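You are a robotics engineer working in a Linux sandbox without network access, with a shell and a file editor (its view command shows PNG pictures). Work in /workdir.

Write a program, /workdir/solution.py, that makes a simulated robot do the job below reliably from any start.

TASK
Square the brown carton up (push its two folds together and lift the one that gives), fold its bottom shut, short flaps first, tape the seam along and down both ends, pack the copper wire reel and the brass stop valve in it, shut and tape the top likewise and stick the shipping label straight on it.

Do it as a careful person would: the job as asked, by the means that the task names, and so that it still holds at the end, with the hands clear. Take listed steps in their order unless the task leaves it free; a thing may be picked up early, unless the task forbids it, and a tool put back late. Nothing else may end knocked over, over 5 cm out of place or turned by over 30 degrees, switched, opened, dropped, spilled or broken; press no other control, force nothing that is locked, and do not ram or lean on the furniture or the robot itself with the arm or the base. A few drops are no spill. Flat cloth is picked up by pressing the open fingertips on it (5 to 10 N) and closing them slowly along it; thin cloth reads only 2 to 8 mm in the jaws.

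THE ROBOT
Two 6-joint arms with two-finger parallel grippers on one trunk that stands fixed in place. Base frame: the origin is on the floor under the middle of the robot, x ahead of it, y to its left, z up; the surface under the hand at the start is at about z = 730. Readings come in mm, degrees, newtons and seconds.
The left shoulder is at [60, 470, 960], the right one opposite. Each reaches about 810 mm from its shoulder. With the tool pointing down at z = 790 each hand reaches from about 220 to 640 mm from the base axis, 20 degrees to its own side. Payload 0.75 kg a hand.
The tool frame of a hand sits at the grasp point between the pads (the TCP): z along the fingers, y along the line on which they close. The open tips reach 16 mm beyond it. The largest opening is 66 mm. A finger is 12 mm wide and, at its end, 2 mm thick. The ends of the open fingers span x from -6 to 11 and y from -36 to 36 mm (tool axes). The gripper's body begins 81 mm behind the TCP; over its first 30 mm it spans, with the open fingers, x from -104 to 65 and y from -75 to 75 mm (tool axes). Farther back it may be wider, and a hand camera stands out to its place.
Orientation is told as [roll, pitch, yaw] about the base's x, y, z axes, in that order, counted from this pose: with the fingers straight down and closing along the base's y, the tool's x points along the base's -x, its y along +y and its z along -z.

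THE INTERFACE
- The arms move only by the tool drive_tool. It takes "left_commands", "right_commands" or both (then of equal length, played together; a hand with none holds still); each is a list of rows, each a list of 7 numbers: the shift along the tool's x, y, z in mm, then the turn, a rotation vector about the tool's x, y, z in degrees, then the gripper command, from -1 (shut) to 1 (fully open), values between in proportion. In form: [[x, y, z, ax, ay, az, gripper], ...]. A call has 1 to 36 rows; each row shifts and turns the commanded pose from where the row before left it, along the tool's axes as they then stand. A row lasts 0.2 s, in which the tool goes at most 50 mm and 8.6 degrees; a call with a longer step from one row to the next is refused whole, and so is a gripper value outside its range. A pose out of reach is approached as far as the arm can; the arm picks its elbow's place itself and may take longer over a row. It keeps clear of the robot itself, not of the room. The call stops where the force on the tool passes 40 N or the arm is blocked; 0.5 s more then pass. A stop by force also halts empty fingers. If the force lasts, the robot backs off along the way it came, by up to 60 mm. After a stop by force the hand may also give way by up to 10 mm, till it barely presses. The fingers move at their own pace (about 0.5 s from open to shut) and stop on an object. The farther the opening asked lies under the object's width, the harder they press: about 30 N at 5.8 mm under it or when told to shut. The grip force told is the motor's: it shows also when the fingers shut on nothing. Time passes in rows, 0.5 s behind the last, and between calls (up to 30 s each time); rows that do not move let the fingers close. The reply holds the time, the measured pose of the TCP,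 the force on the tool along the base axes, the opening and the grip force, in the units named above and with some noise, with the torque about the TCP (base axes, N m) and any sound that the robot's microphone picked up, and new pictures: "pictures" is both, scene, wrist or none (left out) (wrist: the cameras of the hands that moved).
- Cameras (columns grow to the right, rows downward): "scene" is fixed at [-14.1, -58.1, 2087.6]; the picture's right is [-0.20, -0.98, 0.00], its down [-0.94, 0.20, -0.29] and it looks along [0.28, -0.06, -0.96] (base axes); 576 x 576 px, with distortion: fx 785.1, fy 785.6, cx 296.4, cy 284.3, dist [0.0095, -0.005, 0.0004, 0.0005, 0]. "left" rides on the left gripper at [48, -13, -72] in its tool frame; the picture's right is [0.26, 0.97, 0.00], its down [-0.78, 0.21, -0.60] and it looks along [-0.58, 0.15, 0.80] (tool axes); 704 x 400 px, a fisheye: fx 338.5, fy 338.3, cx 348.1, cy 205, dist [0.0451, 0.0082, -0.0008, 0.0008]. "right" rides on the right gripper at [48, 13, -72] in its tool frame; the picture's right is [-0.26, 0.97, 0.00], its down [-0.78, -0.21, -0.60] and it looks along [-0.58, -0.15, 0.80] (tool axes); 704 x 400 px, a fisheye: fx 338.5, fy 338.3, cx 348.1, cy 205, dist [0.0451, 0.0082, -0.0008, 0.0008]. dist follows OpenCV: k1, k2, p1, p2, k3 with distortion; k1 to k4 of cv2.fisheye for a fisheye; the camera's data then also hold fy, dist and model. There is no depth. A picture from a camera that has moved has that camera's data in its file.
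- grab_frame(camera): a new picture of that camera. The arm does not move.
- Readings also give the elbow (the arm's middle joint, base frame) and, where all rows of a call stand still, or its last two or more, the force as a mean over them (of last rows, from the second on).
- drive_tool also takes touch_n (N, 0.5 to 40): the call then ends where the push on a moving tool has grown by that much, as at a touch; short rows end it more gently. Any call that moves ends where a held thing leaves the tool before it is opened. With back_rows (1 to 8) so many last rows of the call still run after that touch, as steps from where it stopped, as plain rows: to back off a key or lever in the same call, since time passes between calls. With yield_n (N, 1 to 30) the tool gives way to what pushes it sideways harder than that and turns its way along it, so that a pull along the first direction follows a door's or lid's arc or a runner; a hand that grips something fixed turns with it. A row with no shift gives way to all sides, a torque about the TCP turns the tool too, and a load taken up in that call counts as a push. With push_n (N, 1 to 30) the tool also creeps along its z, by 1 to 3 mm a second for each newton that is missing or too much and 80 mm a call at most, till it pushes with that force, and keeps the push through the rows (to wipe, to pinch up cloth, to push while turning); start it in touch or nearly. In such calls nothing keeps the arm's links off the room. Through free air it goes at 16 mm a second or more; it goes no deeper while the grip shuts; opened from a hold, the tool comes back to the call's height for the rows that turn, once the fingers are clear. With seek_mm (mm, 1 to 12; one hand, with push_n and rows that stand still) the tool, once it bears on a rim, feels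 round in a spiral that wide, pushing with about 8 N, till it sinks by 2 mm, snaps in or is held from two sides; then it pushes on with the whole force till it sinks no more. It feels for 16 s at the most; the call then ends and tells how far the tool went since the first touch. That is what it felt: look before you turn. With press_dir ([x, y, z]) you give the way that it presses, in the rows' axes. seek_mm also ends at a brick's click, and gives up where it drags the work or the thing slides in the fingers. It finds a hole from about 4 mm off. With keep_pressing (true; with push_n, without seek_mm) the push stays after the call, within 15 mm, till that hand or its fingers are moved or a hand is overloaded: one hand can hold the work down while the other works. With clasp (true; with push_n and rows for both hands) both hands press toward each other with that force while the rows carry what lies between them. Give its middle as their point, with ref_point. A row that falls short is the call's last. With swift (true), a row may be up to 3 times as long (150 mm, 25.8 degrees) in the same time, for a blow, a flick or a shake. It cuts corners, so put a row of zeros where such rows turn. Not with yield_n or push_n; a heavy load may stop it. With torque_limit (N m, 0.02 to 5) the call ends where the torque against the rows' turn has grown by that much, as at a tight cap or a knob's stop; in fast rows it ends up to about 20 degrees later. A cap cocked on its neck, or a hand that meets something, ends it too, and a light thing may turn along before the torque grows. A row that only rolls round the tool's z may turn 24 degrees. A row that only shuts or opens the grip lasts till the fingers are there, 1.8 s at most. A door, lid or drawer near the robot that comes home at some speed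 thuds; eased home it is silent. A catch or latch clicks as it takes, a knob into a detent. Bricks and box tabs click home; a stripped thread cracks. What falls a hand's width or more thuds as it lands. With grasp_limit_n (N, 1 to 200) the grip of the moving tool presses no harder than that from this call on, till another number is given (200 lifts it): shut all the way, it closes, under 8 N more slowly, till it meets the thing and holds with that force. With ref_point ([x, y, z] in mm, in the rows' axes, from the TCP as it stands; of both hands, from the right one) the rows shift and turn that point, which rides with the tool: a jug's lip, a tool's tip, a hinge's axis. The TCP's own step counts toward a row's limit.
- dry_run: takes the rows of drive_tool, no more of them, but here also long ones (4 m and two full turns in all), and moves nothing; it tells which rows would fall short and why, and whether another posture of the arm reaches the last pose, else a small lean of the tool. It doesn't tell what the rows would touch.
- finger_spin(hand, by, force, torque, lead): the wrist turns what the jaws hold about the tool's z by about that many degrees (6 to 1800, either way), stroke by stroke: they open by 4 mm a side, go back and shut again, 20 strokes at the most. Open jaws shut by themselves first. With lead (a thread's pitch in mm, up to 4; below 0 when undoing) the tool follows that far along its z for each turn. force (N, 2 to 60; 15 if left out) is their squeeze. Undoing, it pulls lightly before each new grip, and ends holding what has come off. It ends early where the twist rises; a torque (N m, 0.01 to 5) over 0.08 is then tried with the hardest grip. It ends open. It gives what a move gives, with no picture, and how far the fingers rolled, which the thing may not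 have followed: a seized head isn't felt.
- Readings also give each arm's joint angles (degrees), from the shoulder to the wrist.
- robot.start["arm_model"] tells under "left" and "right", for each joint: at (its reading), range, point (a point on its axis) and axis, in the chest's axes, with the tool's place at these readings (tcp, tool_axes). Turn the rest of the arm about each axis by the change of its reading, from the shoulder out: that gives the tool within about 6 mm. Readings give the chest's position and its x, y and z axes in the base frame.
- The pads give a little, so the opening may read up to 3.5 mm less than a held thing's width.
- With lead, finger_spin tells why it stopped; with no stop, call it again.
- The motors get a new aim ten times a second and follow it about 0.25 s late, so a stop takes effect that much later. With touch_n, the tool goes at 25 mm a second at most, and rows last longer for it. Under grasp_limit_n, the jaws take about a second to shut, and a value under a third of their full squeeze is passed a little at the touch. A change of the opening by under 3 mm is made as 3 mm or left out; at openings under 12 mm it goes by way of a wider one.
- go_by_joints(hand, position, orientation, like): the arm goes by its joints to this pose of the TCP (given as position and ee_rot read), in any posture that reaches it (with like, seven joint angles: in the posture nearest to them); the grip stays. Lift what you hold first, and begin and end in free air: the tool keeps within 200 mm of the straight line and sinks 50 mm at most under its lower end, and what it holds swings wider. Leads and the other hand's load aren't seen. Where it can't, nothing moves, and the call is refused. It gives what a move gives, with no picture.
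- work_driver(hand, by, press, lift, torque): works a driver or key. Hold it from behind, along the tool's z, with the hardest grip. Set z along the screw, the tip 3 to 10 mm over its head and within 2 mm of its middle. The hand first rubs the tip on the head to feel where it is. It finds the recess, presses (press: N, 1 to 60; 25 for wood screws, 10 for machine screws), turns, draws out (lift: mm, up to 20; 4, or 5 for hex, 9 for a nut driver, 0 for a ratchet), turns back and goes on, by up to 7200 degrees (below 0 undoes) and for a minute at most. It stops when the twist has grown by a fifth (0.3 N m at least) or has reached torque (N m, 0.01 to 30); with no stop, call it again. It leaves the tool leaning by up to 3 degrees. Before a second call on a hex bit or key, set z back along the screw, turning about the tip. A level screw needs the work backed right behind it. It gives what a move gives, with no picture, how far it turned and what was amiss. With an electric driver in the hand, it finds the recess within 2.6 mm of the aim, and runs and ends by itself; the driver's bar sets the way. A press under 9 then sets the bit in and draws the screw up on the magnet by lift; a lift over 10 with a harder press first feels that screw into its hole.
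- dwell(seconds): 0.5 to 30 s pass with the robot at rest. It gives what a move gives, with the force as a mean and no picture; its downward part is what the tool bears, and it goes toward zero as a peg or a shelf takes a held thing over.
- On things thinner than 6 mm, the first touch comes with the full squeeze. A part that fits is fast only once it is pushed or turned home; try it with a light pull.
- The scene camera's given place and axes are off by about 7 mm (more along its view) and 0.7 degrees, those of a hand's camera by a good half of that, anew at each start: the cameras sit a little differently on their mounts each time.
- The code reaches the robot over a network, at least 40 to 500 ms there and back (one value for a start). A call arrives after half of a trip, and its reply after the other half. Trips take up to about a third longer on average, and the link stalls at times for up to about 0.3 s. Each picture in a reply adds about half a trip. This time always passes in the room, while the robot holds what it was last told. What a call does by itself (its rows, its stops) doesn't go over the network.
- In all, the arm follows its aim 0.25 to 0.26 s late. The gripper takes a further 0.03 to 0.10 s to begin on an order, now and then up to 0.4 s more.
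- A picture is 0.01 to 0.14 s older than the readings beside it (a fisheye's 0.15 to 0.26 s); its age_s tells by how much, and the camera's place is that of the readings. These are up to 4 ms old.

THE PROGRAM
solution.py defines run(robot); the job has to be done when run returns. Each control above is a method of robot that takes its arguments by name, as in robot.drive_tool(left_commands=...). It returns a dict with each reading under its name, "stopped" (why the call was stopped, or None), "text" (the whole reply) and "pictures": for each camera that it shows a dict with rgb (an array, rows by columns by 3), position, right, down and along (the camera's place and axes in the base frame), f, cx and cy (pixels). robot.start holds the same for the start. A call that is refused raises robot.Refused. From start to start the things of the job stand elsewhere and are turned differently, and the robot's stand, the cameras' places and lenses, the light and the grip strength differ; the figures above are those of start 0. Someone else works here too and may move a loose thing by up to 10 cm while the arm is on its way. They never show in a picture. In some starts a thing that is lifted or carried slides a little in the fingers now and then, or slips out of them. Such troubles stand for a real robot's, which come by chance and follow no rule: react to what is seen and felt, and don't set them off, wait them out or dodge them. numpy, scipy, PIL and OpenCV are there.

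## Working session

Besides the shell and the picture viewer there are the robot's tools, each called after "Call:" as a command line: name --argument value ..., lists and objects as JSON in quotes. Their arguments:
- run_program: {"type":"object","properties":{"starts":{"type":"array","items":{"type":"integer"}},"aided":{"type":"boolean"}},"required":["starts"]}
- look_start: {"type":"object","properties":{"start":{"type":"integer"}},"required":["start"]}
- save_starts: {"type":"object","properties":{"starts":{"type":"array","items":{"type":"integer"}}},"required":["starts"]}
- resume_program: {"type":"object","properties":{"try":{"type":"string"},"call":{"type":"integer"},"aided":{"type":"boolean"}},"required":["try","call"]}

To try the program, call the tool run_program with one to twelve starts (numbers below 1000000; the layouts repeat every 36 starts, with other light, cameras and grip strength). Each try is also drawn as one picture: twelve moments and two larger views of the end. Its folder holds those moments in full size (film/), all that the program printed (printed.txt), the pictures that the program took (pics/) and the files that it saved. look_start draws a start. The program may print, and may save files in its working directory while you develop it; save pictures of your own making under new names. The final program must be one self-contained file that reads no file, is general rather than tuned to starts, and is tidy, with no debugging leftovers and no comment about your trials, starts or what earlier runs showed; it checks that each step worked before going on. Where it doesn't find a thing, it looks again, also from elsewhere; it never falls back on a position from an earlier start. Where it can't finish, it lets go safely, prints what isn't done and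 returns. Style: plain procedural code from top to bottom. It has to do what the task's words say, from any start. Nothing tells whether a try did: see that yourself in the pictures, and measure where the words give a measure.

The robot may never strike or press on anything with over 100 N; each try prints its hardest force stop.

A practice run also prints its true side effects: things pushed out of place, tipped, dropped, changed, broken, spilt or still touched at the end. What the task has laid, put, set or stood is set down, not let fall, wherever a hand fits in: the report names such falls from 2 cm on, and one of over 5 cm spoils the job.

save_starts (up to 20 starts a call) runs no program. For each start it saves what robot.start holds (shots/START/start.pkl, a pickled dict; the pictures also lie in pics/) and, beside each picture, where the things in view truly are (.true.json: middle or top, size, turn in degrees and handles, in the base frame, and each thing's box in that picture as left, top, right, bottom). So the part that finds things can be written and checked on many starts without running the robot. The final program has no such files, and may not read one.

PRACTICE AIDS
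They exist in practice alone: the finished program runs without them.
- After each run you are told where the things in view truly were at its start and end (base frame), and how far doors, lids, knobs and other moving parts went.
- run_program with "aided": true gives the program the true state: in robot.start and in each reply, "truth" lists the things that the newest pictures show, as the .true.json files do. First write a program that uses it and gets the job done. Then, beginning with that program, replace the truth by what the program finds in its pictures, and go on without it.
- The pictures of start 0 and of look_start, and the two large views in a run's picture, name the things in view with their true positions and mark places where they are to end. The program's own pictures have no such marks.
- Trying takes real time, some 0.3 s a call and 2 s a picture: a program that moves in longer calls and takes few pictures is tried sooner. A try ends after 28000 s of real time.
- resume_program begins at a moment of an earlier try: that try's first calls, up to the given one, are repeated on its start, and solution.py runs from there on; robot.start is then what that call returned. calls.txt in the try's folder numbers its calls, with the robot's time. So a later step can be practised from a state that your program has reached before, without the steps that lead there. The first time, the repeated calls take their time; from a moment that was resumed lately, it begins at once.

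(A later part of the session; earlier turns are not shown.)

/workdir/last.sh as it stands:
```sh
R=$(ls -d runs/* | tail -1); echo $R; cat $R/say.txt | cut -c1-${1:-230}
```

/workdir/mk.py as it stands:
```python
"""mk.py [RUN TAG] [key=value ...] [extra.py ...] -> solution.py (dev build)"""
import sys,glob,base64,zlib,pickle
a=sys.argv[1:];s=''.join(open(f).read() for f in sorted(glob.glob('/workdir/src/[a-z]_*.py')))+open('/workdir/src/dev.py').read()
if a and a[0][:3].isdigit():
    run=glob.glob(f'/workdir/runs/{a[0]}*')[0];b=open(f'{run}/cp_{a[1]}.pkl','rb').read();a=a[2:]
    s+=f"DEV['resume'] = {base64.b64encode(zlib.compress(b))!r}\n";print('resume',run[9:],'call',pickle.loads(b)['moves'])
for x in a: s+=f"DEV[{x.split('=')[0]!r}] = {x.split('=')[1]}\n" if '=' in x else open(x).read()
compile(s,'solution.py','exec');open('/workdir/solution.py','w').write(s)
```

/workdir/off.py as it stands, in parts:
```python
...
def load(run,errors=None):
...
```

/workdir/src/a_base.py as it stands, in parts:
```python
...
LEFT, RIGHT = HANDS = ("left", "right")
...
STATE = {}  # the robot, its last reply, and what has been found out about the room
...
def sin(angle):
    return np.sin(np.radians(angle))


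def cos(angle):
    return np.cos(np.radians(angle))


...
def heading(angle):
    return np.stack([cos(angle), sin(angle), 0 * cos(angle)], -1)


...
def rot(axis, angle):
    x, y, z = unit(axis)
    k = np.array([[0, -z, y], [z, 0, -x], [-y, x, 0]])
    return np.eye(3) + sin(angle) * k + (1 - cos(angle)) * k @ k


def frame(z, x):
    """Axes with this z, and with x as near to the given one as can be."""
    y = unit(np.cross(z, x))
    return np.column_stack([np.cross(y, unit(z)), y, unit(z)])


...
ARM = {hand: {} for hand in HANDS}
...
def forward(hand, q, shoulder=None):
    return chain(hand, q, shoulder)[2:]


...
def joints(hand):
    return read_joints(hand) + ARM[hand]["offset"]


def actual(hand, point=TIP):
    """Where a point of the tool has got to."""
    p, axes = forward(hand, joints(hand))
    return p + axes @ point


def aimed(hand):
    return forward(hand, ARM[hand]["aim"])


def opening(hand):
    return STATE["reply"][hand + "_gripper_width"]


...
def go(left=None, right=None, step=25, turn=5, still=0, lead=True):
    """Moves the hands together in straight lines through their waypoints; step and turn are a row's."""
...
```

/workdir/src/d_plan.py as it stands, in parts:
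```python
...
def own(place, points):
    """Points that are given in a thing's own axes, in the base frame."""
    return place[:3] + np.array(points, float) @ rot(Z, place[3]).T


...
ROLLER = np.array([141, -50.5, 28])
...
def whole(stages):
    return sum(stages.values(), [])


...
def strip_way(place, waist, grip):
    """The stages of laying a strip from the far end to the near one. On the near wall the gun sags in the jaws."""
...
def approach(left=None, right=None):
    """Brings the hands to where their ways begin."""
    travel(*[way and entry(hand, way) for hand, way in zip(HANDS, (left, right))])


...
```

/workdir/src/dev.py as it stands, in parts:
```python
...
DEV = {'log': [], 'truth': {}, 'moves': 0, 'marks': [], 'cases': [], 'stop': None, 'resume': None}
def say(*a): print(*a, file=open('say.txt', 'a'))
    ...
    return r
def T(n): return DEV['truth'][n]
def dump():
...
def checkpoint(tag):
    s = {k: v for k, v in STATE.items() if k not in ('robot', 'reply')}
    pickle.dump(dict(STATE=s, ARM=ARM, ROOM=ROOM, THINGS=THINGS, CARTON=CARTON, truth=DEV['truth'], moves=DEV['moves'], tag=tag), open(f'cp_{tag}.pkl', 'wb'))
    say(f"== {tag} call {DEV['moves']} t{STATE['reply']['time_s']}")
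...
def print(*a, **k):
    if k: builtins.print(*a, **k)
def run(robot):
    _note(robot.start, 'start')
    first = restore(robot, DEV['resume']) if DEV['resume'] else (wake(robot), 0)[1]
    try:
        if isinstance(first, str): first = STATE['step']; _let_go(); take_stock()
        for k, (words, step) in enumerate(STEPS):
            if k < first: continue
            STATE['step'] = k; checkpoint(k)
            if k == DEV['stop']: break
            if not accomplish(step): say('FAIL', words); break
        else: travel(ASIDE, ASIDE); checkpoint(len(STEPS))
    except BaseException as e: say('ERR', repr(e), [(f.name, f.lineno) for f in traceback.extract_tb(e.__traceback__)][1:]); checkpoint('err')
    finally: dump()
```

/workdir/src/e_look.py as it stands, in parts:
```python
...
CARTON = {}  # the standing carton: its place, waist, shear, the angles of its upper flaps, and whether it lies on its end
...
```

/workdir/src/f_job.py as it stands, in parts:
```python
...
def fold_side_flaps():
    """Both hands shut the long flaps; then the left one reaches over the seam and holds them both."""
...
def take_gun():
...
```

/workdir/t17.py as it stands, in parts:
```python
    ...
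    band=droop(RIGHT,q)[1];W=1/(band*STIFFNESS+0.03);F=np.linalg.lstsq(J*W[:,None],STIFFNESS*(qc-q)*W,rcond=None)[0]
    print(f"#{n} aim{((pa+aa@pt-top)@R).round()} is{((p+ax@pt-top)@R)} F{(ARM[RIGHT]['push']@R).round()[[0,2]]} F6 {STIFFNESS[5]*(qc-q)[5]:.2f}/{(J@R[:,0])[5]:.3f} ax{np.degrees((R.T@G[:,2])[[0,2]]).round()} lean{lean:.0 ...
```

```bash
cd /workdir; cat runs/076_start3/say.txt | cut -c1-200 | head -40; cat t16.py; ls runs/076_start3/ runs/076_start3/pics | head -80; python3 t17.py 075_start3 107 150 | cut -c1-200
```

```text
== 3 call 107 t326.2
   spot gun [ 449. -545.   -9.] err [9.1, 2.7, -0.7] sc 0.67
   take_gun #117 w 65.8 21.8
(-38, 18, 0) lifted [-3. -2. 32.] 21.8
 [2 21.8 -0.13] [1 21.8 0.43] [-0 21.8 0.66] [-5 22.1 0.79] [-8 22.4 0.90] [-10 22.7 1.08] [-13 23.0 1.29] after [-3. -3. 32.] 21.8
   put_gun_back #134 w 65.8 42.8
   spot gun [ 452. -542.   -9.] err [9.2, 3.2, -0.3] sc 0.62
   take_gun #142 w 65.8 21.8
(-41, 10, 0) lifted [-3. -3. 31.] 21.8
 [2 21.8 -0.13] [1 21.8 0.48] [-0 21.8 0.70] [-3 22.1 0.88] [-8 22.7 0.90] [-13 23.0 0.91] [-15 23.5 1.16] after [-3. -3. 30.] 21.8
   put_gun_back #158 w 65.8 42.8
   spot gun [ 457. -539.   -9.] err [9.0, 3.2, -0.5] sc 0.61
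   take_gun #166 w 65.8 21.8
(-43, 5, 0) lifted [-4. -3. 30.] 21.8
 [2 21.8 -0.11] [1 21.8 0.45] [-1 22.1 0.68] [-4 22.1 0.83] [-8 22.7 0.91] [-11 23.0 0.95] [-15 23.5 1.20] after [-4. -4. 30.] 21.8
   put_gun_back #182 w 65.8 42.8
   spot gun [ 461. -538.   -9.] err [10.1, 2.3, 0.5] sc 0.57
   #187 t529.7   right hand out of reach, approached as far as the arm can: row 5 (row 5: the arm can't take that pose from this posture; short by 4.0 mm and 1.0 degrees)
!! a move was cut short (out of reach) [('tape_seam', 1961), ('take_gun', 1583), ('go', 262)]
== t1 call 189 t531.7
ERR KeyboardInterrupt() [('accomplish', 1825), ('let_go', 1932)]
== err call 189 t531.7
exec(open('/workdir/off.py').read())
run=sys.argv[1];d=state(run,sys.argv[2]);V,_=load(run,d['STATE']['errors']);a,b=int(sys.argv[3]),int(sys.argv[4])
V=[v for v in V if a<=v['index']<=b];print([(v['index'],v['camera']) for v in V])
sheet([v['rgb'] if v['camera']!='scene' else cv2.resize(v['rgb'][130:380,80:520],(704,400)) for v in V],3,float(sys.argv[5]) if len(sys.argv)>5 else 0.7)
runs/076_start3/:
calls.txt
cp_3.pkl
cp_err.pkl
cp_t1.pkl
film
film.png
log.pkl
pics
printed.txt
say.txt
solution.py

runs/076_start3/pics:
132_scene.json
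132_scene.png
135_right.json
135_right.png
140_right.json
140_right.png
144_right.json
144_right.png
155_right.json
155_right.png
164_right.json
164_right.png
169_right.json
169_right.png
172_right.json
172_right.png
183_right.json
183_right.png
191_right.json
191_right.png
195_right.json
195_right.png
199_right.json
199_right.png
209_right.json
209_right.png
218_right.json
218_right.pngTraceback (most recent call last):
  File "/workdir/t17.py", line 14, in <module>
    G=ax@GUN_GRIP[1];lean=np.degrees(np.arctan2((R.T@G[:,0])[0],-G[2,0]));g=tr['red tape gun']
                                                                            ~~^^^^^^^^^^^^^^^^
KeyError: 'red tape gun'
```

```bash
cd /workdir; cat runs/075_start3/say.txt | cut -c1-200 | head -40; ls runs/075_start3/pics | tr '\n' ' '; sed -i "s/;g=tr\['red tape gun'\]/;g=tr.get('red tape gun',{'n':-1})/" t17.py; sed -i "s/^tr={}/tr=dict(min((pickle.load(open(f,'rb')) for f in glob.glob(run+'\/cp_*.pkl')),key=lambda d:d['moves'])['truth']);tr={k:dict(v,n=-1) for k,v in tr.items()}/" t17.py; python3 t17.py 075_start3 125 160 | cut -c1-200
```

```text
== 3 call 107 t326.2
   spot gun [ 449. -545.   -9.] err [9.1, 2.7, -0.5] sc 0.67
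   take_gun #116 w 65.8 21.8
(-38, 18, 0) lifted [-5. -3. 31.] 21.8
     0 z 4.8 w 21.8 tau6 -0.21
     4 z 2.7 w 21.8 tau6 0.33
     6 z 2.3 w 21.8 tau6 0.68
     8 z 0.6 w 21.8 tau6 0.91
     10 z -0.9 w 21.8 tau6 1.16
     12 z -1.6 w 21.8 tau6 1.47
     after [-6. -1. 30.] 21.8
   put_gun_back #131 w 65.8 42.8
   spot gun [ 451. -543.   -9.] err [9.5, 2.5, -0.5] sc 0.66
   take_gun #139 w 65.8 21.8
(-45, 6, 0) lifted [-1. -2. 20.] 21.8
     0 z 4.5 w 21.8 tau6 -0.13
     4 z 4.0 w 21.8 tau6 0.55
     6 z 2.6 w 21.8 tau6 0.77
     8 z 1.8 w 21.8 tau6 1.10
     10 z 1.6 w 21.8 tau6 1.47
     12 z 1.4 w 21.8 tau6 1.82
     after [-3. -2. 20.] 21.8
   put_gun_back #154 w 65.8 42.8
   spot gun [ 456. -542.  -11.] err [8.6, 2.8, -0.6] sc 0.64
   take_gun #162 w 65.8 21.6
(-52, 2, 0) lifted [-3. -3. 14.] 21.6
     0 z 7.5 w 21.6 tau6 0.15
     4 z 4.5 w 21.6 tau6 0.70
     6 z 3.8 w 21.6 tau6 1.02
     8 z 0.5 w 21.6 tau6 1.21
     10 z -0.6 w 21.6 tau6 1.51
     12 z -5.1 w 21.6 tau6 1.59
     after [-1. -5. 18.] 21.8
   put_gun_back #177 w 65.8 42.8
   spot gun False  sc 0.53
   spot gun [ 460. -541.  -12.] err [9.7, 2.2, -0.5] sc 0.58
!! the right hand cannot reach [ 413. -549.  805.] [('tape_seam', 1961), ('take_gun', 1583), ('go', 259)]
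== t1 call 183 t486.2
ERR KeyboardInterrupt() [('accomplish', 1825), ('let_go', 1932)]
== err call 183 t486.2
131_scene.json 131_scene.png 134_right.json 134_right.png 138_right.json 138_right.png 142_right.json 142_right.png 152_right.json 152_right.png 159_right.json 159_right.png 164_right.json 164_right.png 167_right.json 167_right.png 177_right.json 177_right.png 184_right.json 184_right.png 189_right.json 189_right.png 192_right.json 192_right.png 202_right.json 202_right.png 211_right.json 211_right.png 213_right.json 213_right.png #125 aim[ 165. -502. -107.] is[ 163.9 -503.3 -106.4] F[0. 0.] F6 -0.12/-0.065 ax[-9. -1.] lean79 w21.8 box[-3.  0.] gun [-30.  16.   4.] 
#127 aim[ 165. -502.  -38.] is[ 165.  -499.9  -35.3] F[0. 0.] F6 -0.01/-0.127 ax[-8. -0.] lean55 w21.8 box[-3.  0.] gun [-31.  13.   4.] 
#128 aim[ 172. -498. -152.] is[ 171.  -497.5 -152.6] F[0. 0.] F6 -0.18/-0.105 ax[ 6. 30.] lean65 w21.8 box[-3.  0.] gun [-31.  14.   6.] 
#129 aim[ 169. -505. -151.] is[ 169.8 -503.  -148.9] F[0. 0.] F6 0.09/-0.057 ax[-0. 57.] lean90 w21.8 box[-3.  0.] gun [-29.  15.   6.] 
#130 aim[  -4. -445. -161.] is[  -4.  -444.9 -160.1] F[0. 0.] F6 -0.08/0.000 ax[-0. 57.] lean90 w42.8 box[-3.  0.] gun [-29.  16.   6.] 
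#131 aim[  -4. -445.  -71.] is[  -4.7 -445.   -71.5] F[0. 0.] F6 -0.04/0.000 ax[-0. 57.] lean90 w42.8 box[-3.  0.] gun [-30.  16.  95.] 
#132 aim[ -11. -444.  -83.] is[  -9.8 -443.7  -80.6] F[0. 0.] F6 -0.07/0.000 ax[-1. 57.] lean91 w65.8 box[-3.  0.] gun [-35.  16.  86.] 
#134 aim[  -8. -441.  -83.] is[ -10.4 -440.9  -83.6] F[0. 0.] F6 0.03/0.000 ax[ 0. 57.] lean90 w65.8 box[-3.  0.] gun [-36.  13.  82.] 
#135 aim[  -8. -441. -173.] is[  -9.8 -440.2 -174. ] F[0. 0.] F6 -0.07/0.000 ax[ 0. 57.] lean90 w42.8 box[-3.  0.] gun [-36.  13.  -8.] 
#136 aim[  -8. -441. -173.] is[  -9.8 -440.5 -174.2] F[0. 0.] F6 -0.02/0.000 ax[-0. 57.] lean90 w21.8 box[-3.  0.] gun [-36.  15.  -8.] 
#138 aim[  17. -434.  -66.] is[  16.5 -434.4  -65.3] F[0. 0.] F6 -0.09/0.001 ax[ 6. 30.] lean65 w21.8 box[-3.  0.] gun [-38.  14.  -6.] 
#139 aim[  37. -458.   96.] is[  38.4 -458.5   96.8] F[0. 0.] F6 0.04/0.001 ax[-9. -0.] lean55 w21.8 box[-3.  0.] gun [-42.  14.   2.] 
#141 aim[ 165. -502. -159.] is[ 166.  -500.4 -157.4] F[0. 0.] F6 -0.15/-0.065 ax[-9. -0.] lean80 w21.8 box[-3.  0.] gun [-40.  16.   2.] 
#142 aim[ 165. -502. -167.] is[ 166.9 -500.8 -162. ] F[0. 0.] F6 -0.13/-0.064 ax[-9. -0.] lean80 w21.8 box[-3.  0.] gun [-40.  16.   2.] 
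#143 aim[ 165. -502. -167.] is[ 166.9 -500.9 -162.5] F[ 0. -4.] F6 0.55/-0.064 ax[-9. -0.] lean80 w21.8 box[-3.  0.] gun [-40.  16.   2.] 
#144 aim[ 165. -502. -167.] is[ 167.1 -500.6 -163.9] F[ 0. -6.] F6 0.77/-0.066 ax[-9. -0.] lean79 w21.8 box[-3.  0.] gun [-39.  16.   2.] 
#145 aim[ 165. -502. -167.] is[ 167.1 -500.3 -164.7] F[ 0. -8.] F6 1.10/-0.066 ax[-9.  0.] lean79 w21.8 box[-3.  0.] gun [-39.  16.   2.] 
#146 aim[ 165. -502. -167.] is[ 166.7 -500.1 -164.9] F[  0. -10.] F6 1.47/-0.066 ax[-9.  0.] lean79 w21.8 box[-3.  0.] gun [-39.  16.   1.] 
#147 aim[ 165. -502. -167.] is[ 166.7 -500.2 -165.1] F[  0. -12.] F6 1.82/-0.066 ax[-9.  0.] lean79 w21.8 box[-3.  0.] gun [-39.  17.   1.] 
#148 aim[ 165. -502. -107.] is[ 164.8 -500.6 -106.9] F[0. 0.] F6 -0.15/-0.066 ax[-9. -0.] lean79 w21.8 box[-3.  0.] gun [-40.  15.   2.] 
#150 aim[ 165. -502.  -38.] is[ 164.9 -500.   -35. ] F[0. 0.] F6 0.03/-0.131 ax[-9. -0.] lean55 w21.8 box[-3.  0.] gun [-42.  13.   2.] 
#151 aim[ 173. -498. -152.] is[ 182.  -491.9 -138.1] F[0. 0.] F6 0.39/-0.100 ax[ 5. 30.] lean69 w21.8 box[-3.  0.] gun [-40.  14.   3.] 
#152 aim[ 170. -504. -151.] is[ 171.8 -502.1 -147.4] F[0. 0.] F6 0.15/-0.062 ax[-0. 57.] lean90 w21.8 box[-3.  0.] gun [-37.  16.  -6.] 
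#153 aim[  -8. -441. -173.] is[  -7.1 -439.8 -172.2] F[0. 0.] F6 0.07/0.000 ax[-0. 57.] lean90 w42.8 box[-3.  0.] gun [-38.  12.  -6.] 
#154 aim[  -8. -441.  -83.] is[  -6.5 -440.8  -82.6] F[0. 0.] F6 0.04/0.000 ax[-0. 57.] lean90 w42.8 box[-3.  0.] gun [-37.  13.  84.] 
#155 aim[ -15. -440.  -87.] is[ -14.3 -440.7  -86.1] F[0. 0.] F6 0.01/0.000 ax[-0. 57.] lean90 w65.8 box[-3.  0.] gun [-45.  15.  80.] 
#157 aim[ -11. -438.  -87.] is[ -10.3 -440.3  -84.3] F[0. 0.] F6 0.15/0.000 ax[-0. 57.] lean90 w65.8 box[-3.  0.] gun [-41.  14.  82.] 
#158 aim[ -11. -438. -177.] is[ -10.8 -437.1 -176.1] F[0. 0.] F6 -0.08/0.000 ax[-0. 57.] lean90 w42.8 box[-3.  0.] gun [-42.  11. -10.] 
#159 aim[ -11. -438. -177.] is[ -10.7 -437.5 -176.6] F[0. 0.] F6 -0.09/0.000 ax[-0. 57.] lean90 w21.8 box[-3.  0.] gun [-42.  15. -10.] 
```

```bash
cd /workdir; grep -n "take_gun\|lay_strip\|==" runs/074_start3/say.txt | head -20; ls runs/074_start3/pics | tr '\n' ' ' | sed 's/[0-9]*_[a-z]*.json//g' | cut -c1-1500; python3 t17.py 074_start3 120 150 | cut -c1-200; cat mont.py
```

```text
1:== 0 call 2 t1.9
7:== 1 call 33 t76.1
21:== 2 call 70 t217.5
31:== 3 call 107 t325.1
34:   take_gun #123 w 0.0 21.8
36:   lay_strip #146 w 0.0 23.2
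41:== t1 call 159 t474.3
49:   take_gun #206 w 0.0 21.8
51:   lay_strip #229 w 0.0 23.0
56:== t2 call 242 t688.4
64:   take_gun #289 w 0.0 21.8
66:   lay_strip #312 w 0.0 23.2
71:== t3 call 325 t908.6
79:   take_gun #372 w 0.0 21.8
81:   lay_strip #395 w 0.0 23.0
86:== t4 call 412 t1131.5
88:== err call 412 t1131.5
 000_left.png  000_right.png  000_scene.png  005_left.png  006_right.png  009_left.png  010_right.png  012_left.png  013_right.png  016_left.png  017_right.png  020_left.png  021_right.png  022_scene.png  024_left.png  025_right.png  026_scene.png  028_left.png  029_right.png  032_left.png  033_right.png  035_left.png  036_right.png  043_left.png  044_right.png  045_scene.png  049_left.png  050_right.png  051_scene.png  059_left.png  060_right.png  061_scene.png  063_left.png  064_right.png  066_scene.png  083_left.png  084_right.png  085_scene.png  097_left.png  098_right.png  099_scene.png  109_left.png  110_right.png  111_scene.png  126_left.png  127_right.png  128_scene.png  135_right.png  136_scene.png  137_left.png  139_right.png  143_right.png  148_left.png  149_right.png  150_scene.png  179_left.png  180_right.png  181_scene.png  183_right.png  185_right.png  191_left.png  192_right.png  193_scene.png  195_left.png  196_right.png  199_left.png  200_right.png  203_left.png  204_right.png  205_scene.png  207_left.png  208_right.png  209_scene.png  211_left.png  212_right.png  214_left.png  215_right.png  217_left.png  218_right.png  225_right.png  226_scene.png  227_left.png  229_right.png  233_right.png  237_left.png  238_right.png  239_scene.png  267_left.png  268_right.png  269_scene.png  271_right.png  273_right.png  278_left.png  279_right.png  280_scene.png  282_left.png  283_right.png  286_left.png  287_right.png  289_left.png  290_right.png  291_scene.png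  293_l
#120 aim[ -18. -441. -161.] is[ -18.8 -441.3 -160.1] F[0. 0.] F6 -0.02/0.000 ax[-0. 57.] lean90 w21.8 box[-3. -2.] gun [-28.  15.   6.] 
#122 aim[   7. -476.  -62.] is[   5.7 -476.2  -62.5] F[0. 0.] F6 -0.15/0.001 ax[ 5. 30.] lean65 w21.8 box[-3. -2.] gun [-29.  13.   7.] 
#123 aim[  23. -501.   92.] is[  23.3 -501.4   93.7] F[0. 0.] F6 0.02/0.001 ax[-10.  -0.] lean55 w21.8 box[-3. -2.] gun [-31.  13.   5.] 
#124 aim[165.   0.  30.] is[160.5   3.6  35. ] F[0. 0.] F6 0.11/-0.180 ax[ 0. -1.] lean15 w21.8 box[-3. -2.] gun [-35.  14.   4.] 
#128 aim[165.   0.  30.] is[161.5   3.5  34.5] F[0. 0.] F6 0.13/-0.180 ax[ 0. -1.] lean15 w21.8 box[-3. -2.] gun [-35.  14.   5.] 
#129 aim[135.  -0. -54.] is[135.7   1.3 -47.1] F[0. 0.] F6 0.06/-0.180 ax[ 0. -1.] lean10 w21.8 box[-3. -2.] gun [-35.  13.   6.] 
#130 aim[127.   0. -54.] is[118.1   4.9 -54.1] F[-5.  0.] F6 0.69/-0.180 ax[ 1. -1.] lean9 w22.4 box[-3. -2.] gun [-35.  16.   5.] 
#131 aim[127.   0. -54.] is[113.4   6.  -53.5] F[-6.  0.] F6 0.65/-0.180 ax[ 1. -1.] lean7 w22.7 box[-3. -2.] gun [-35.  17.   4.] 
#132 aim[127.  -0. -54.] is[108.9   8.2 -53.3] F[-7.  0.] F6 0.72/-0.180 ax[ 1. -1.] lean7 w23.0 box[-3. -2.] gun [-34.  18.   5.] 
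#133 aim[127.  -0. -54.] is[103.8  10.  -53.7] F[-8.  0.] F6 0.76/-0.179 ax[ 2. -1.] lean6 w23.5 box[-3. -2.] gun [-34.  19.   5.] 
#134 aim[127.  -0. -54.] is[ 99.8  11.3 -53.3] F[-9.  0.] F6 0.76/-0.179 ax[ 2. -1.] lean5 w23.8 box[-3. -2.] gun [-34.  19.   4.] 
#135 aim[106.   0.  16.] is[104.9   0.8  17.3] F[0. 0.] F6 -0.16/-0.175 ax[-0. -1.] lean24 w21.8 box[-3. -2.] gun [-37.  14.   4.] 
#136 aim[106.   0.  16.] is[105.2   0.3  18.1] F[0. 0.] F6 -0.13/-0.175 ax[-0. -0.] lean24 w21.8 box[-3. -2.] gun [-37.  14.   5.] 
#137 aim[30. -0. 12.] is[32.2 -3.8 12.4] F[ 0. -6.] F6 0.47/-0.157 ax[-0.  0.] lean40 w21.8 box[-3. -2.] gun [-36.  15.   5.] rip, rip, rip, rip, rip
#138 aim[30. -0. 12.] is[30.  -2.2 12.5] F[ 0. -6.] F6 0.48/-0.157 ax[-0.  0.] lean40 w21.8 box[-3.  0.] gun [-36.  15.   6.] 
#139 aim[-100.    0.   13.] is[-99.5  -2.2   9.9] F[ 0. -7.] F6 0.59/-0.150 ax[-0.  0.] lean45 w22.1 box[-3.  1.] gun [-35.  16.   6.] rip, rip, rip, rip
#140 aim[-100.    0.   13.] is[-100.    -2.3    9.4] F[ 0. -7.] F6 0.63/-0.150 ax[-0.  0.] lean45 w22.1 box[-3.  1.] gun [-35.  17.   6.] 
#141 aim[-126.   -0.  -26.] is[-113.4   -3.   -17.3] F[6. 0.] F6 -0.36/-0.119 ax[-2. -1.] lean59 w23.0 box[-3.  1.] gun [-37.  12.   5.] 
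#142 aim[-127.    0.  -47.] is[-111.6   -5.1  -39.8] F[6. 0.] F6 -0.54/-0.122 ax[-2. -1.] lean58 w23.2 box[-3.  1.] gun [-37.  11.   6.] 
#143 aim[-127.   -0.  -47.] is[-109.1   -5.   -39.8] F[6. 0.] F6 -0.22/-0.138 ax[-2. -0.] lean51 w23.2 box[-3.  2.] gun [-38.  10.   6.] 
#144 aim[-127.   -0.  -47.] is[-109.6   -4.1  -40.4] F[6. 0.] F6 -0.21/-0.147 ax[-2. -0.] lean46 w23.2 box[-3.  2.] gun [-39.  10.   6.] snap
#145 aim[-160.   -0.   50.] is[-162.4    1.5   48.8] F[0. 0.] F6 0.09/-0.165 ax[ 0. -0.] lean35 w23.2 box[-3.  2.] gun [-39.  10.   6.] 
#146 aim[-160.   -0.   50.] is[-161.5    1.9   50.2] F[0. 0.] F6 0.11/-0.165 ax[-0. -0.] lean35 w23.2 box[-3.  3.] gun [-39.  10.   6.] 
#147 aim[ 147. -534.  -38.] is[ 146.6 -538.   -34.7] F[0. 0.] F6 -0.26/-0.127 ax[-11.  -0.] lean54 w23.2 box[-3.  3.] gun [-37.   8.   4.] 
#148 aim[ 154. -530. -152.] is[ 157.7 -528.9 -145.7] F[0. 0.] F6 0.04/-0.104 ax[ 4. 30.] lean66 w22.1 box[-3.  3.] gun [-35.  13.  10.] 
#149 aim[ 152. -507. -151.] is[ 153.8 -506.7 -148.2] F[0. 0.] F6 0.06/-0.064 ax[-0. 57.] lean90 w21.8 box[-3.  3.] gun [-34.  15.   7.] 
#150 aim[ -18. -441. -161.] is[ -17.6 -442.7 -159.5] F[0. 0.] F6 -0.01/0.000 ax[-0. 57.] lean90 w42.8 box[-3.  3.] gun [-34.  15.   7.] 
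import sys
from PIL import Image, ImageDraw
def mont(files,out,cols=2,scale=1,rot=False,crop=None):
    ims=[Image.open(f).convert('RGB') for f in files]
    if crop: ims=[i.crop(crop) for i in ims]
    ims=[i.rotate(180) if (rot and i.size[0]==704) else i for i in ims]
    ims=[i.resize((int(i.size[0]*scale),int(i.size[1]*scale)),Image.LANCZOS) for i in ims]
    w=max(i.size[0] for i in ims);h=max(i.size[1] for i in ims)
    W=Image.new('RGB',(w*cols,h*((len(ims)+cols-1)//cols)))
    for k,i in enumerate(ims):
        ImageDraw.Draw(i).text((3,3),files[k].split('/')[-1],fill=(0,255,255))
        W.paste(i,((k%cols)*w,(k//cols)*h))
    W.save(out)
if __name__=='__main__':
    import argparse
    a=argparse.ArgumentParser();a.add_argument('f',nargs='+');a.add_argument('-o',default='v/m.png');a.add_argument('-c',type=int,default=2);a.add_argument('-s',type=float,default=1);a.add_argument('-r',action='store_true');a.add_argument('-k',default=None)
    a=a.parse_args();mont(a.f,a.o,a.c,a.s,a.r,tuple(map(int,a.k.split(','))) if a.k else None)
```

```bash
cd /workdir; P=runs/074_start3/pics; python3 mont.py $P/139_right.png $P/143_right.png $P/148_left.png $P/149_right.png -c 2
```

```text
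(no output)
```

View /workdir/v/m.png

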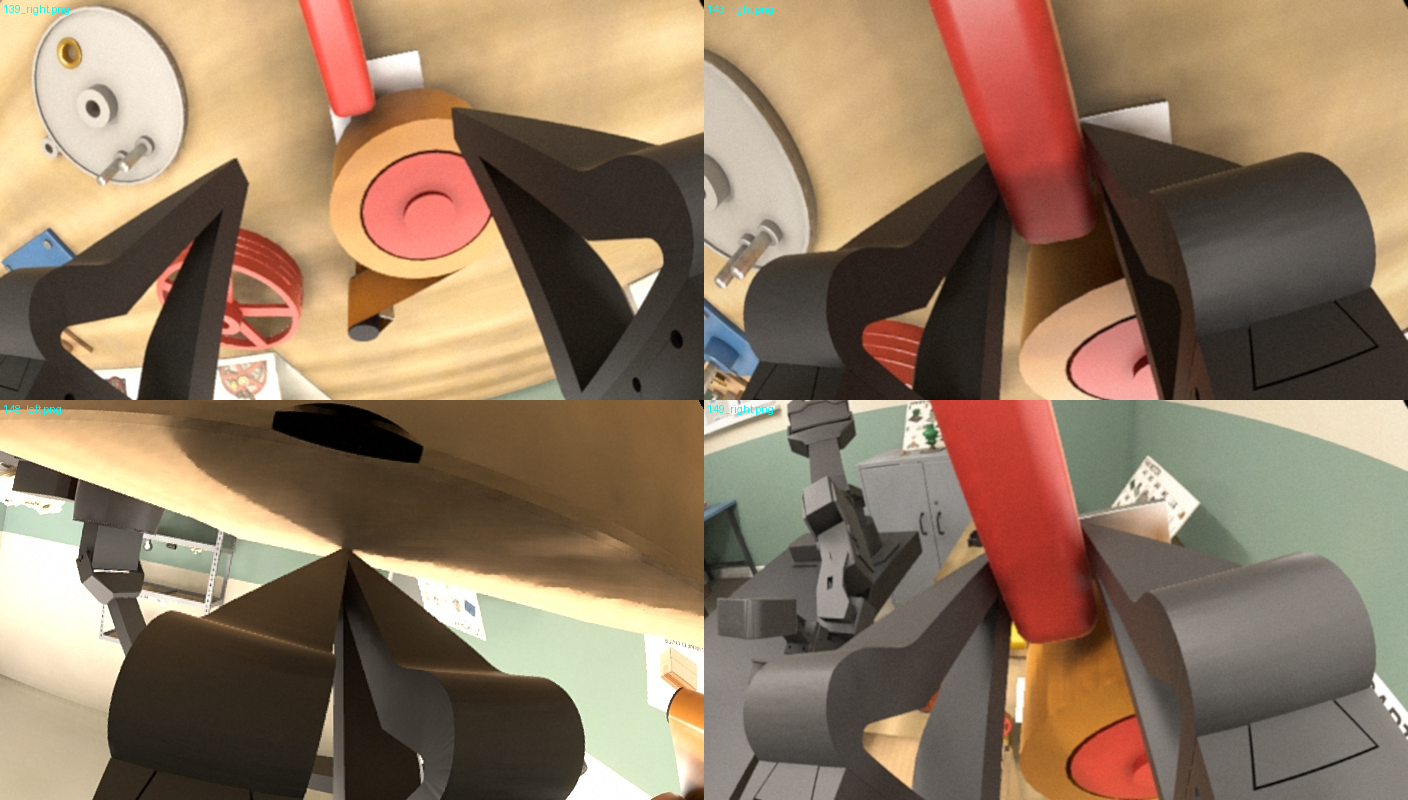

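```bash
cd /workdir; sed -i "s/ ax{np.degrees((R.T@G\[:,2\])\[\[0,2\]\]).round()} lean/ T{np.array(r['right_ft_torque'])@ax[:,2]:.2f} ax{np.degrees((R.T@G[:,2])[[0,2]]).round()} lean/" t17.py; python3 t17.py 074_start3 128 145 | cut -c1-150; echo; grep -n "lay_strip" runs/070*/say.txt runs/061*/say.txt; python3 t17.py 070 215 232 | cut -c1-170; grep -n "ft_torque\|torque" runs/074_start3/calls.txt | head -2
```

```text
#128 aim[165.   0.  30.] is[161.5   3.5  34.5] F[0. 0.] F6 0.13/-0.180 T0.09 ax[ 0. -1.] lean15 w21.8 box[-3. -2.] gun [-35.  14.   5.] 
#129 aim[135.  -0. -54.] is[135.7   1.3 -47.1] F[0. 0.] F6 0.06/-0.180 T0.03 ax[ 0. -1.] lean10 w21.8 box[-3. -2.] gun [-35.  13.   6.] 
#130 aim[127.   0. -54.] is[118.1   4.9 -54.1] F[-5.  0.] F6 0.69/-0.180 T-0.50 ax[ 1. -1.] lean9 w22.4 box[-3. -2.] gun [-35.  16.   5.] 
#131 aim[127.   0. -54.] is[113.4   6.  -53.5] F[-6.  0.] F6 0.65/-0.180 T-0.51 ax[ 1. -1.] lean7 w22.7 box[-3. -2.] gun [-35.  17.   4.] 
#132 aim[127.  -0. -54.] is[108.9   8.2 -53.3] F[-7.  0.] F6 0.72/-0.180 T-0.47 ax[ 1. -1.] lean7 w23.0 box[-3. -2.] gun [-34.  18.   5.] 
#133 aim[127.  -0. -54.] is[103.8  10.  -53.7] F[-8.  0.] F6 0.76/-0.179 T-0.56 ax[ 2. -1.] lean6 w23.5 box[-3. -2.] gun [-34.  19.   5.] 
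#134 aim[127.  -0. -54.] is[ 99.8  11.3 -53.3] F[-9.  0.] F6 0.76/-0.179 T-0.55 ax[ 2. -1.] lean5 w23.8 box[-3. -2.] gun [-34.  19.   4.] 
#135 aim[106.   0.  16.] is[104.9   0.8  17.3] F[0. 0.] F6 -0.16/-0.175 T0.17 ax[-0. -1.] lean24 w21.8 box[-3. -2.] gun [-37.  14.   4.] 
#136 aim[106.   0.  16.] is[105.2   0.3  18.1] F[0. 0.] F6 -0.13/-0.175 T0.21 ax[-0. -0.] lean24 w21.8 box[-3. -2.] gun [-37.  14.   5.] 
#137 aim[30. -0. 12.] is[32.2 -3.8 12.4] F[ 0. -6.] F6 0.47/-0.157 T-0.38 ax[-0.  0.] lean40 w21.8 box[-3. -2.] gun [-36.  15.   5.] rip, rip, rip, ri
#138 aim[30. -0. 12.] is[30.  -2.2 12.5] F[ 0. -6.] F6 0.48/-0.157 T-0.39 ax[-0.  0.] lean40 w21.8 box[-3.  0.] gun [-36.  15.   6.] 
#139 aim[-100.    0.   13.] is[-99.5  -2.2   9.9] F[ 0. -7.] F6 0.59/-0.150 T-0.46 ax[-0.  0.] lean45 w22.1 box[-3.  1.] gun [-35.  16.   6.] rip, rip
#140 aim[-100.    0.   13.] is[-100.    -2.3    9.4] F[ 0. -7.] F6 0.63/-0.150 T-0.48 ax[-0.  0.] lean45 w22.1 box[-3.  1.] gun [-35.  17.   6.] 
#141 aim[-126.   -0.  -26.] is[-113.4   -3.   -17.3] F[6. 0.] F6 -0.36/-0.119 T0.53 ax[-2. -1.] lean59 w23.0 box[-3.  1.] gun [-37.  12.   5.] 
#142 aim[-127.    0.  -47.] is[-111.6   -5.1  -39.8] F[6. 0.] F6 -0.54/-0.122 T0.52 ax[-2. -1.] lean58 w23.2 box[-3.  1.] gun [-37.  11.   6.] 
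#143 aim[-127.   -0.  -47.] is[-109.1   -5.   -39.8] F[6. 0.] F6 -0.22/-0.138 T0.46 ax[-2. -0.] lean51 w23.2 box[-3.  2.] gun [-38.  10.   6.] 
#144 aim[-127.   -0.  -47.] is[-109.6   -4.1  -40.4] F[6. 0.] F6 -0.21/-0.147 T0.49 ax[-2. -0.] lean46 w23.2 box[-3.  2.] gun [-39.  10.   6.] snap
#145 aim[-160.   -0.   50.] is[-162.4    1.5   48.8] F[0. 0.] F6 0.09/-0.165 T0.25 ax[ 0. -0.] lean35 w23.2 box[-3.  2.] gun [-39.  10.   6.] 

runs/070_start1/say.txt:32:   lay_strip #270 w 0.0 22.6
runs/061_start1/say.txt:37:   lay_strip #124 w 0.0 22.7
```

```bash
cd /workdir; python3 t17.py 070 250 270 | cut -c1-160; echo; python3 t17.py 061 108 124 | cut -c1-160
```

```text
#250 aim[  58. -248.    3.] is[  58.1 -248.2    3.7] F[0. 0.] F6 0.02/-0.000 T0.04 ax[-0. 57.] lean90 w66.0 box[0. 1.] gun [-35.  17.  96.] 
#251 aim[  58. -248.  -87.] is[  57.5 -248.9  -86.9] F[0. 0.] F6 0.02/-0.000 T0.08 ax[-0. 57.] lean90 w43.0 box[0. 1.] gun [-36.  17.   5.] 
#252 aim[  58. -248.  -87.] is[  56.8 -248.8  -87.4] F[0. 0.] F6 0.00/-0.000 T0.07 ax[ 0. 57.] lean90 w21.7 box[0. 1.] gun [-37.  18.   5.] 
#253 aim[  91. -275.   12.] is[  90.6 -276.7   11.5] F[0. 0.] F6 -0.25/0.001 T0.18 ax[17. 30.] lean65 w21.7 box[0. 1.] gun [-38.  18.   6.] 
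#254 aim[ 113. -296.  166.] is[ 113.5 -295.7  169.1] F[0. 0.] F6 -0.06/0.001 T0.24 ax[ 4. -0.] lean55 w21.7 box[0. 1.] gun [-38.  18.   6.] 
#255 aim[165.  -0.  30.] is[163.2   4.8  34.3] F[0. 0.] F6 -0.05/-0.180 T0.09 ax[ 0. -0.] lean15 w21.7 box[0. 0.] gun [-37.  18.   7.] 
#256 aim[165.  -0.  30.] is[163.7   4.1  34.3] F[0. 0.] F6 -0.05/-0.180 T0.11 ax[ 0. -0.] lean15 w21.7 box[0. 0.] gun [-37.  18.   6.] 
#257 aim[135.  -0. -44.] is[133.9   2.3 -39.5] F[0. 0.] F6 -0.06/-0.180 T0.12 ax[ 0. -0.] lean10 w21.7 box[0. 0.] gun [-36.  18.   6.] 
#258 aim[126.  -0. -44.] is[120.1   2.5 -43.5] F[-5.  0.] F6 0.75/-0.180 T-0.66 ax[ 0. -0.] lean9 w21.8 box[0. 0.] gun [-36.  19.   6.] rip
#259 aim[106.  -0.  16.] is[105.4   1.   15.5] F[0. 0.] F6 -0.19/-0.175 T0.16 ax[-0. -0.] lean24 w21.7 box[-0.  0.] gun [-37.  18.   7.] rip, rip
#260 aim[106.  -0.  16.] is[105.2   1.   15.6] F[0. 0.] F6 -0.18/-0.175 T0.24 ax[-0. -0.] lean24 w21.7 box[-0.  0.] gun [-38.  18.   7.] 
#261 aim[30. -0. 13.] is[32.4 -2.7 11. ] F[ 0. -6.] F6 0.44/-0.157 T-0.33 ax[-0.  0.] lean40 w21.7 box[-0.  0.] gun [-36.  18.   6.] rip, rip, rip, rip, rip
#262 aim[30. -0. 13.] is[31.6 -2.7 11.2] F[ 0. -6.] F6 0.44/-0.157 T-0.30 ax[-0.  0.] lean40 w21.7 box[ 1. -1.] gun [-37.  19.   6.] 
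#263 aim[-100.   -0.   13.] is[-99.4  -1.1  10.2] F[ 0. -7.] F6 0.73/-0.149 T-0.43 ax[-0.  0.] lean45 w21.7 box[ 1. -1.] gun [-37.  20.   5.] rip, rip, rip, rip
#264 aim[-100.   -0.   13.] is[-100.2   -2.    10.1] F[ 0. -7.] F6 0.66/-0.149 T-0.49 ax[-0.  1.] lean45 w21.7 box[ 1. -1.] gun [-36.  19.   5.] 
#265 aim[-127.   -0.  -18.] is[-122.4    1.5  -15.7] F[6. 0.] F6 -0.81/-0.118 T0.83 ax[-1. -1.] lean60 w21.8 box[ 1. -1.] gun [-37.  18.   5.] rip
#266 aim[-127.   -0.  -37.] is[-120.3    1.4  -34.8] F[6. 0.] F6 -0.83/-0.118 T0.84 ax[-1. -1.] lean60 w22.0 box[ 1. -1.] gun [-38.  17.   6.] rip
#267 aim[-127.    0.  -37.] is[-114.9   -0.2  -31.7] F[6. 0.] F6 -0.55/-0.137 T0.74 ax[-1. -1.] lean51 w22.6 box[ 1. -1.] gun [-38.  15.   5.] 
#268 aim[-126.    0.  -37.] is[-114.4    0.   -31.3] F[6. 0.] F6 -0.47/-0.147 T0.68 ax[-1. -1.] lean46 w22.6 box[ 1. -1.] gun [-39.  15.   5.] snap
#269 aim[-160.   -0.   50.] is[-158.8    2.3   51.1] F[0. 0.] F6 0.00/-0.164 T0.24 ax[ 0. -0.] lean35 w22.6 box[ 1. -1.] gun [-38.  16.   6.] 
#270 aim[-160.   -0.   50.] is[-158.4    3.    52.3] F[0. 0.] F6 0.01/-0.164 T0.23 ax[ 0. -1.] lean35 w22.6 box[ 1. -1.] gun [-39.  16.   5.] 

#108 aim[  41. -269. -161.] is[  38.6 -269.  -160.3] F[0. 0.] F6 -0.04/-0.000 T0.03 ax[ 0. 57.] lean90 w43.0 box[0. 0.] gun [-37.  16.   6.] 
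#109 aim[  41. -269. -161.] is[  38.7 -269.4 -160.4] F[0. 0.] F6 -0.02/-0.000 T-0.03 ax[ 0. 57.] lean90 w21.7 box[0. 0.] gun [-37.  18.   5.] 
#110 aim[  74. -295.  -62.] is[  71.5 -296.7  -62.3] F[0. 0.] F6 -0.19/0.001 T0.25 ax[18. 30.] lean65 w21.7 box[0. 0.] gun [-39.  17.   6.] 
#111 aim[  96. -316.   92.] is[  95.4 -315.7   94. ] F[0. 0.] F6 -0.03/0.001 T0.29 ax[ 5. -0.] lean55 w21.7 box[0. 0.] gun [-39.  17.   7.] 
#112 aim[165.  -0.  30.] is[161.7   3.3  35.3] F[0. 0.] F6 -0.02/-0.180 T0.10 ax[ 0. -1.] lean15 w21.7 box[0. 0.] gun [-38.  18.   7.] 
#113 aim[165.  -0.  30.] is[162.1   3.4  35.2] F[0. 0.] F6 -0.03/-0.180 T0.12 ax[ 0. -1.] lean15 w21.7 box[-3. 10.] gun [-38.  19.   7.] 
#114 aim[135.  -0. -55.] is[133.6   1.9 -50.6] F[0. 0.] F6 -0.05/-0.180 T0.06 ax[ 0. -1.] lean10 w21.7 box[-3. 10.] gun [-37.  18.   7.] 
#115 aim[104.  -0.  16.] is[105.7   0.5  19.7] F[0. 0.] F6 -0.08/-0.175 T0.00 ax[-0. -0.] lean25 w21.7 box[-3. 10.] gun [-38.  19.   6.] rip
#116 aim[30. -0. 12.] is[27.8 -2.2 11.6] F[ 0. -7.] F6 0.35/-0.158 T-0.42 ax[-0.  1.] lean39 w21.7 box[-3.  6.] gun [-37.  19.   6.] rip, rip, rip, rip, rip
#117 aim[30. -0. 12.] is[27.3 -2.3 11.7] F[ 0. -7.] F6 0.35/-0.158 T-0.41 ax[-0.  1.] lean39 w21.7 box[-3.  6.] gun [-37.  19.   7.] 
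#118 aim[-100.   -0.   12.] is[-101.9   -0.2   10.7] F[ 0. -7.] F6 0.42/-0.151 T-0.43 ax[-0.  0.] lean44 w21.7 box[-3.  6.] gun [-37.  19.   6.] rip, rip, rip, 
#119 aim[-100.   -0.   12.] is[-102.2   -0.3   10.6] F[ 0. -7.] F6 0.46/-0.150 T-0.49 ax[-0.  0.] lean44 w21.7 box[-3.  5.] gun [-37.  20.   6.] 
#120 aim[-126.   -0.  -32.] is[-121.9    0.9  -26.7] F[6. 0.] F6 -0.85/-0.129 T0.75 ax[-1. -1.] lean55 w22.2 box[-3.  6.] gun [-39.  16.   6.] rip
#121 aim[-127.   -0.  -55.] is[-121.7    0.4  -50.5] F[6. 0.] F6 -0.86/-0.129 T0.79 ax[-1. -1.] lean55 w22.2 box[-3.  6.] gun [-38.  16.   6.] rip
#122 aim[-127.   -0.  -55.] is[-116.    -1.3  -47.9] F[6. 0.] F6 -0.55/-0.145 T0.75 ax[-1. -0.] lean47 w22.6 box[-2.  6.] gun [-40.  14.   6.] snap
#123 aim[-160.   -0.   50.] is[-161.9    2.2   52.3] F[0. 0.] F6 -0.07/-0.164 T0.28 ax[ 0. -0.] lean35 w22.7 box[-2.  6.] gun [-39.  15.   6.] 
#124 aim[-160.   -0.   50.] is[-161.2    2.1   54.2] F[0. 0.] F6 -0.13/-0.164 T0.24 ax[ 0. -0.] lean35 w22.7 box[-3.  6.] gun [-40.  16.   5.] 
```

```bash
cd /workdir; cat > t23.py <<'E'
import pickle,glob
for d in sorted(glob.glob('runs/05[3]*')+glob.glob('runs/07[24]*')):
    try: L=pickle.load(open(d+'/log.pkl','rb'))
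    except Exception as e: print(d,'-');continue
    L=L['log'] if isinstance(L,dict) else L
    print(d[5:],[max([r.get(h+'_gripper_force',0) for r in L if isinstance(r,dict)]) for h in('left','right')],end=' | ')
E
python3 t23.py; python3 - <<'E'
import json
t=json.load(open('/workdir/shots/3/pics/000_scene.true.json')) if False else None
import glob
f=glob.glob('/workdir/shots/3/**/*scene*.true.json',recursive=True)[0];d=json.load(open(f))
for x in (d if isinstance(d,list) else d.get('things',d)):
    if 'gun' in str(x)[:80] or 'roller' in str(x)[:80]: print(x)
E
```

```text
053_start1 [24.8, 26.2] | 053_start12 [24.7, 24.6] | 053_start16 [15.6, 15.5] | 053_start21 [23.4, 23.2] | 053_start23 [23.6, 23.8] | 053_start24 [18.5, 19.3] | 053_start25 [26.3, 26.0] | 053_start26 [16.9, 16.8] | 053_start32 [23.2, 23.2] | 053_start34 [26.2, 26.3] | 053_start4 [26.3, 26.4] | 053_start8 [20.2, 20.9] | 072_start0 [30.3, 23.5] | runs/072_start2 -
072_start3 [15.9, 16.6] | 072_start4 [33.0, 0.2] | 074_start0 [30.2, 23.9] | 074_start3 [17.2, 21.5] | 074_start4 [33.1, 26.4] | 074_start5 [24.8, 31.4] | 
```

```bash
cd /workdir; python3 - <<'E'
s=open('src/dev.py').read()
s=s.replace("""        if isinstance(first, str): first""","""        if 'exp' in globals(): exp(first); raise KeyboardInterrupt
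        if isinstance(first, str): first""")
s=s.replace("def T(n):","""def twist(): return np.array(STATE['reply']['right_ft_torque']) @ forward(RIGHT, joints(RIGHT))[1][:, 2]
def T(n):""")
open('src/dev.py','w').write(s)
E
cat > x9.py <<'E'
def wp(along,height,lean,push=0,press=0,side=0):
    place,waist,grip=CARTON['place'],CARTON['waist'],STATE['grip']
    top,onward=own(place,(waist+52.5)*Z),-heading(place[3])
    axes=frame(np.cross(Z,onward),-cos(lean)*Z-sin(lean)*onward)@grip[1].T
    return top+along*onward+height*Z+side*heading(place[3]+90)-axes@(grip[0]+grip[1]@ROLLER),axes,push*onward-press*Z
def rep(tag=''):
    place=CARTON['place'];r=(actual(RIGHT,ARM[RIGHT]['point'])-own(place,(CARTON['waist']+52.5)*Z))@rot(Z,place[3])
    tq=np.array(STATE['reply']['right_ft_torque'])@forward(RIGHT,joints(RIGHT))[1]@STATE['grip'][1][:,2]
    say(f" {tag} #{DEV['moves']} at {-r[0]:.0f} {r[1]:.0f} {r[2]:.0f} T{-tq:.2f} w{opening(RIGHT)} {STATE['sounds']}");h=STATE['sounds'];STATE['sounds']='';return h
E
cat > x10.py <<'E'
def exp(tag):
    if tag==3:
        fold_side_flaps();checkpoint('f');take_gun();grip=STATE['grip']
        ARM[RIGHT]["point"] = grip[0] + grip[1] @ ROLLER
        approach(right=whole(strip_way(CARTON["place"], CARTON["waist"], grip)));checkpoint('g')
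    go(left=(*aimed(LEFT), -9 * Z))
    go(right=[wp(-100,40,10),wp(-100,18,10)],step=8,still=3);rep('free')
    for f in np.arange(0,7,0.5):
        go(right=wp(-100,12.5,10,0,f),step=3,still=3,lead=False)
        if rep(f'top L10 {f}'): break
    go(right=wp(-100,40,10),step=3,still=3);rep()
E
python3 mk.py 074_start3 3 most=0 x9.py x10.py
```

```text
resume runs/074_start3 call 107
```

Call:
resume_program --try "074_start3" --call 107 --aided true

```text
start 3: the program ran to its end; ended at 408 s after 30 calls; force stops 0; side effects: carton back bottom is still touched; carton front bottom is still touched; carton gun is still touched; picture: runs/077_start3/film.png
truly, at the start (base frame, mm): brown carton middle [389.0, -171.0, 732.0], turned -86.0 degrees; copper wire reel middle [346.0, 140.0, 749.0], turned 105.0 degrees; brown carton inside top [344.0, -174.0, 808.0], turned -86.0 degrees; brass stop valve middle [481.0, 74.0, 750.0], turned -79.0 degrees; shipping label middle [561.0, 100.0, 805.0], turned -86.0 degrees; brown carton left wall middle [386.0, -135.0, 738.0], turned to 2.0 degrees (shut 90.0, open 0.0); brown carton left top flap middle [471.0, -130.0, 738.0], turned to 0.0 degrees (shut 90.0, open 0.0); brown carton front top flap middle [477.0, -165.0, 732.0], turned to 0.0 degrees (shut 90.0, open 0.0); brown carton back wall middle [399.0, -320.0, 741.0], turned to 178.0 degrees (shut 90.0, open 0.0); brown carton left bottom flap middle [302.0, -141.0, 738.0], turned to 0.0 degrees (shut 90.0, open 0.0); brown carton front bottom flap middle [300.0, -176.0, 732.0], turned to 0.0 degrees (shut 90.0, open 0.0); brown carton back top flap middle [487.0, -314.0, 741.0], turned to 0.0 degrees (shut 90.0, open 0.0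); terminal block middle [357.0, 283.0, 748.0], turned -90.0 degrees; terminal cover middle [481.0, 286.0, 751.0], turned -90.0 degrees; brown carton back bottom flap middle [310.0, -326.0, 741.0], turned to 0.0 degrees (shut 90.0, open 0.0); shaft cap middle [419.0, 325.0, 746.0], turned -90.0 degrees
truly, at the end (base frame, mm): brown carton middle [409.0, -40.0, 856.0], turned -178.0 degrees; copper wire reel middle [346.0, 140.0, 749.0], turned 105.0 degrees; brown carton inside top [411.0, -117.0, 901.0], turned -178.0 degrees; brass stop valve middle [481.0, 74.0, 750.0], turned -79.0 degrees; shipping label middle [561.0, 100.0, 805.0], turned -86.0 degrees; brown carton right bottom flap middle [337.0, -119.0, 898.0], turned to 97.4 degrees (shut 90.0, open 0.0); red tape gun middle [537.0, -112.0, 1099.0], turned 10.0 degrees; brown carton front bottom flap middle [410.0, -78.0, 907.0], turned to 90.6 degrees (shut 90.0, open 0.0); brown carton back bottom flap middle [412.0, -156.0, 906.0], turned to 90.8 degrees (shut 90.0, open 0.0); brown carton right wall middle [299.0, -120.0, 856.0], turned to 89.9 degrees (shut 90.0, open 0.0); brown carton back wall middle [413.0, -194.0, 856.0], turned to 90.1 degrees (shut 90.0, open 0.0); brown carton left bottom flap middle [485.0, -115.0, 898.0], turned to 97.4 degrees (shut 90.0, open 0.0); brown carton right top flap middle [299.0, -120.0, 771.0], turned to -0.0 degrees (shut 90.0, open 0.0); brown carton left wall middle [523.0, -114.0, 856.0], turned to 89.9 degrees (shut 90.0, open 0.0); label feeder middle [587.0, 102.0, 767.0], turned -86.0 degrees; carton leaflet middle [794.0, -126.0, 863.0], turned -85.0 degrees
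truly, parts that move: brown carton left wall turns from 90 (shut) to 0 (open) degrees: 2 at the start, 2 to 92.2 on the way, 89.9 at the end; brown carton left top flap turns from 90 (shut) to 0 (open) degrees: 0 at the start, 0 to 0 on the way, 0 at the end; brown carton front top flap turns from 90 (shut) to 0 (open) degrees: 0 at the start, -4.5 to 1.7 on the way, -4.5 at the end; brown carton back wall turns from 90 (shut) to 0 (open) degrees: 178 at the start, 87.8 to 178 on the way, 90.1 at the end; brown carton left bottom flap turns from 90 (shut) to 0 (open) degrees: 0 at the start, 0 to 97.6 on the way, 97.4 at the end; brown carton front bottom flap turns from 90 (shut) to 0 (open) degrees: 0 at the start, -1.4 to 90.6 on the way, 90.6 at the end; brown carton back top flap turns from 90 (shut) to 0 (open) degrees: 0 at the start, 0 to 6.8 on the way, 6.8 at the end; brown carton back bottom flap turns from 90 (shut) to 0 (open) degrees: 0 at the start, 0 to 90.8 on the way, 90.8 at the end
```

```bash
cd /workdir; ./last.sh
```

```text
runs/077_start3
   seen True [415.0, -116.5] yaw 2.3 sh 0 fl [90. 90. 90. 90.] sc 0.41 err [4.0, 0.5, 0.3] true sh -1 [98. 98. 91. 91.] z126
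== f call 115 t347.4
   spot gun [ 449. -546.   -9.] err [9.4, 2.4, -0.7] sc 0.66
   take_gun #124 w 0.0 21.8
== g call 125 t385.8
 free #127 at -99 2 24 T0.09 w21.8 
 top L10 0.0 #128 at -99 2 17 T0.10 w21.8 
 top L10 0.5 #129 at -97 2 14 T0.13 w21.8 
 top L10 1.0 #130 at -97 2 14 T0.11 w21.8 
 top L10 1.5 #131 at -96 1 13 T0.12 w21.8 
 top L10 2.0 #132 at -96 1 13 T0.13 w21.8 
 top L10 2.5 #133 at -96 1 12 T0.12 w21.8 
 top L10 3.0 #134 at -96 0 11 T0.15 w21.8 
 top L10 3.5 #135 at -96 0 10 T0.10 w21.8 
 top L10 4.0 #136 at -96 0 10 T0.12 w21.8 rip
  #137 at -99 2 42 T0.15 w21.8 
ERR KeyboardInterrupt() []
== err call 137 t408.0
```

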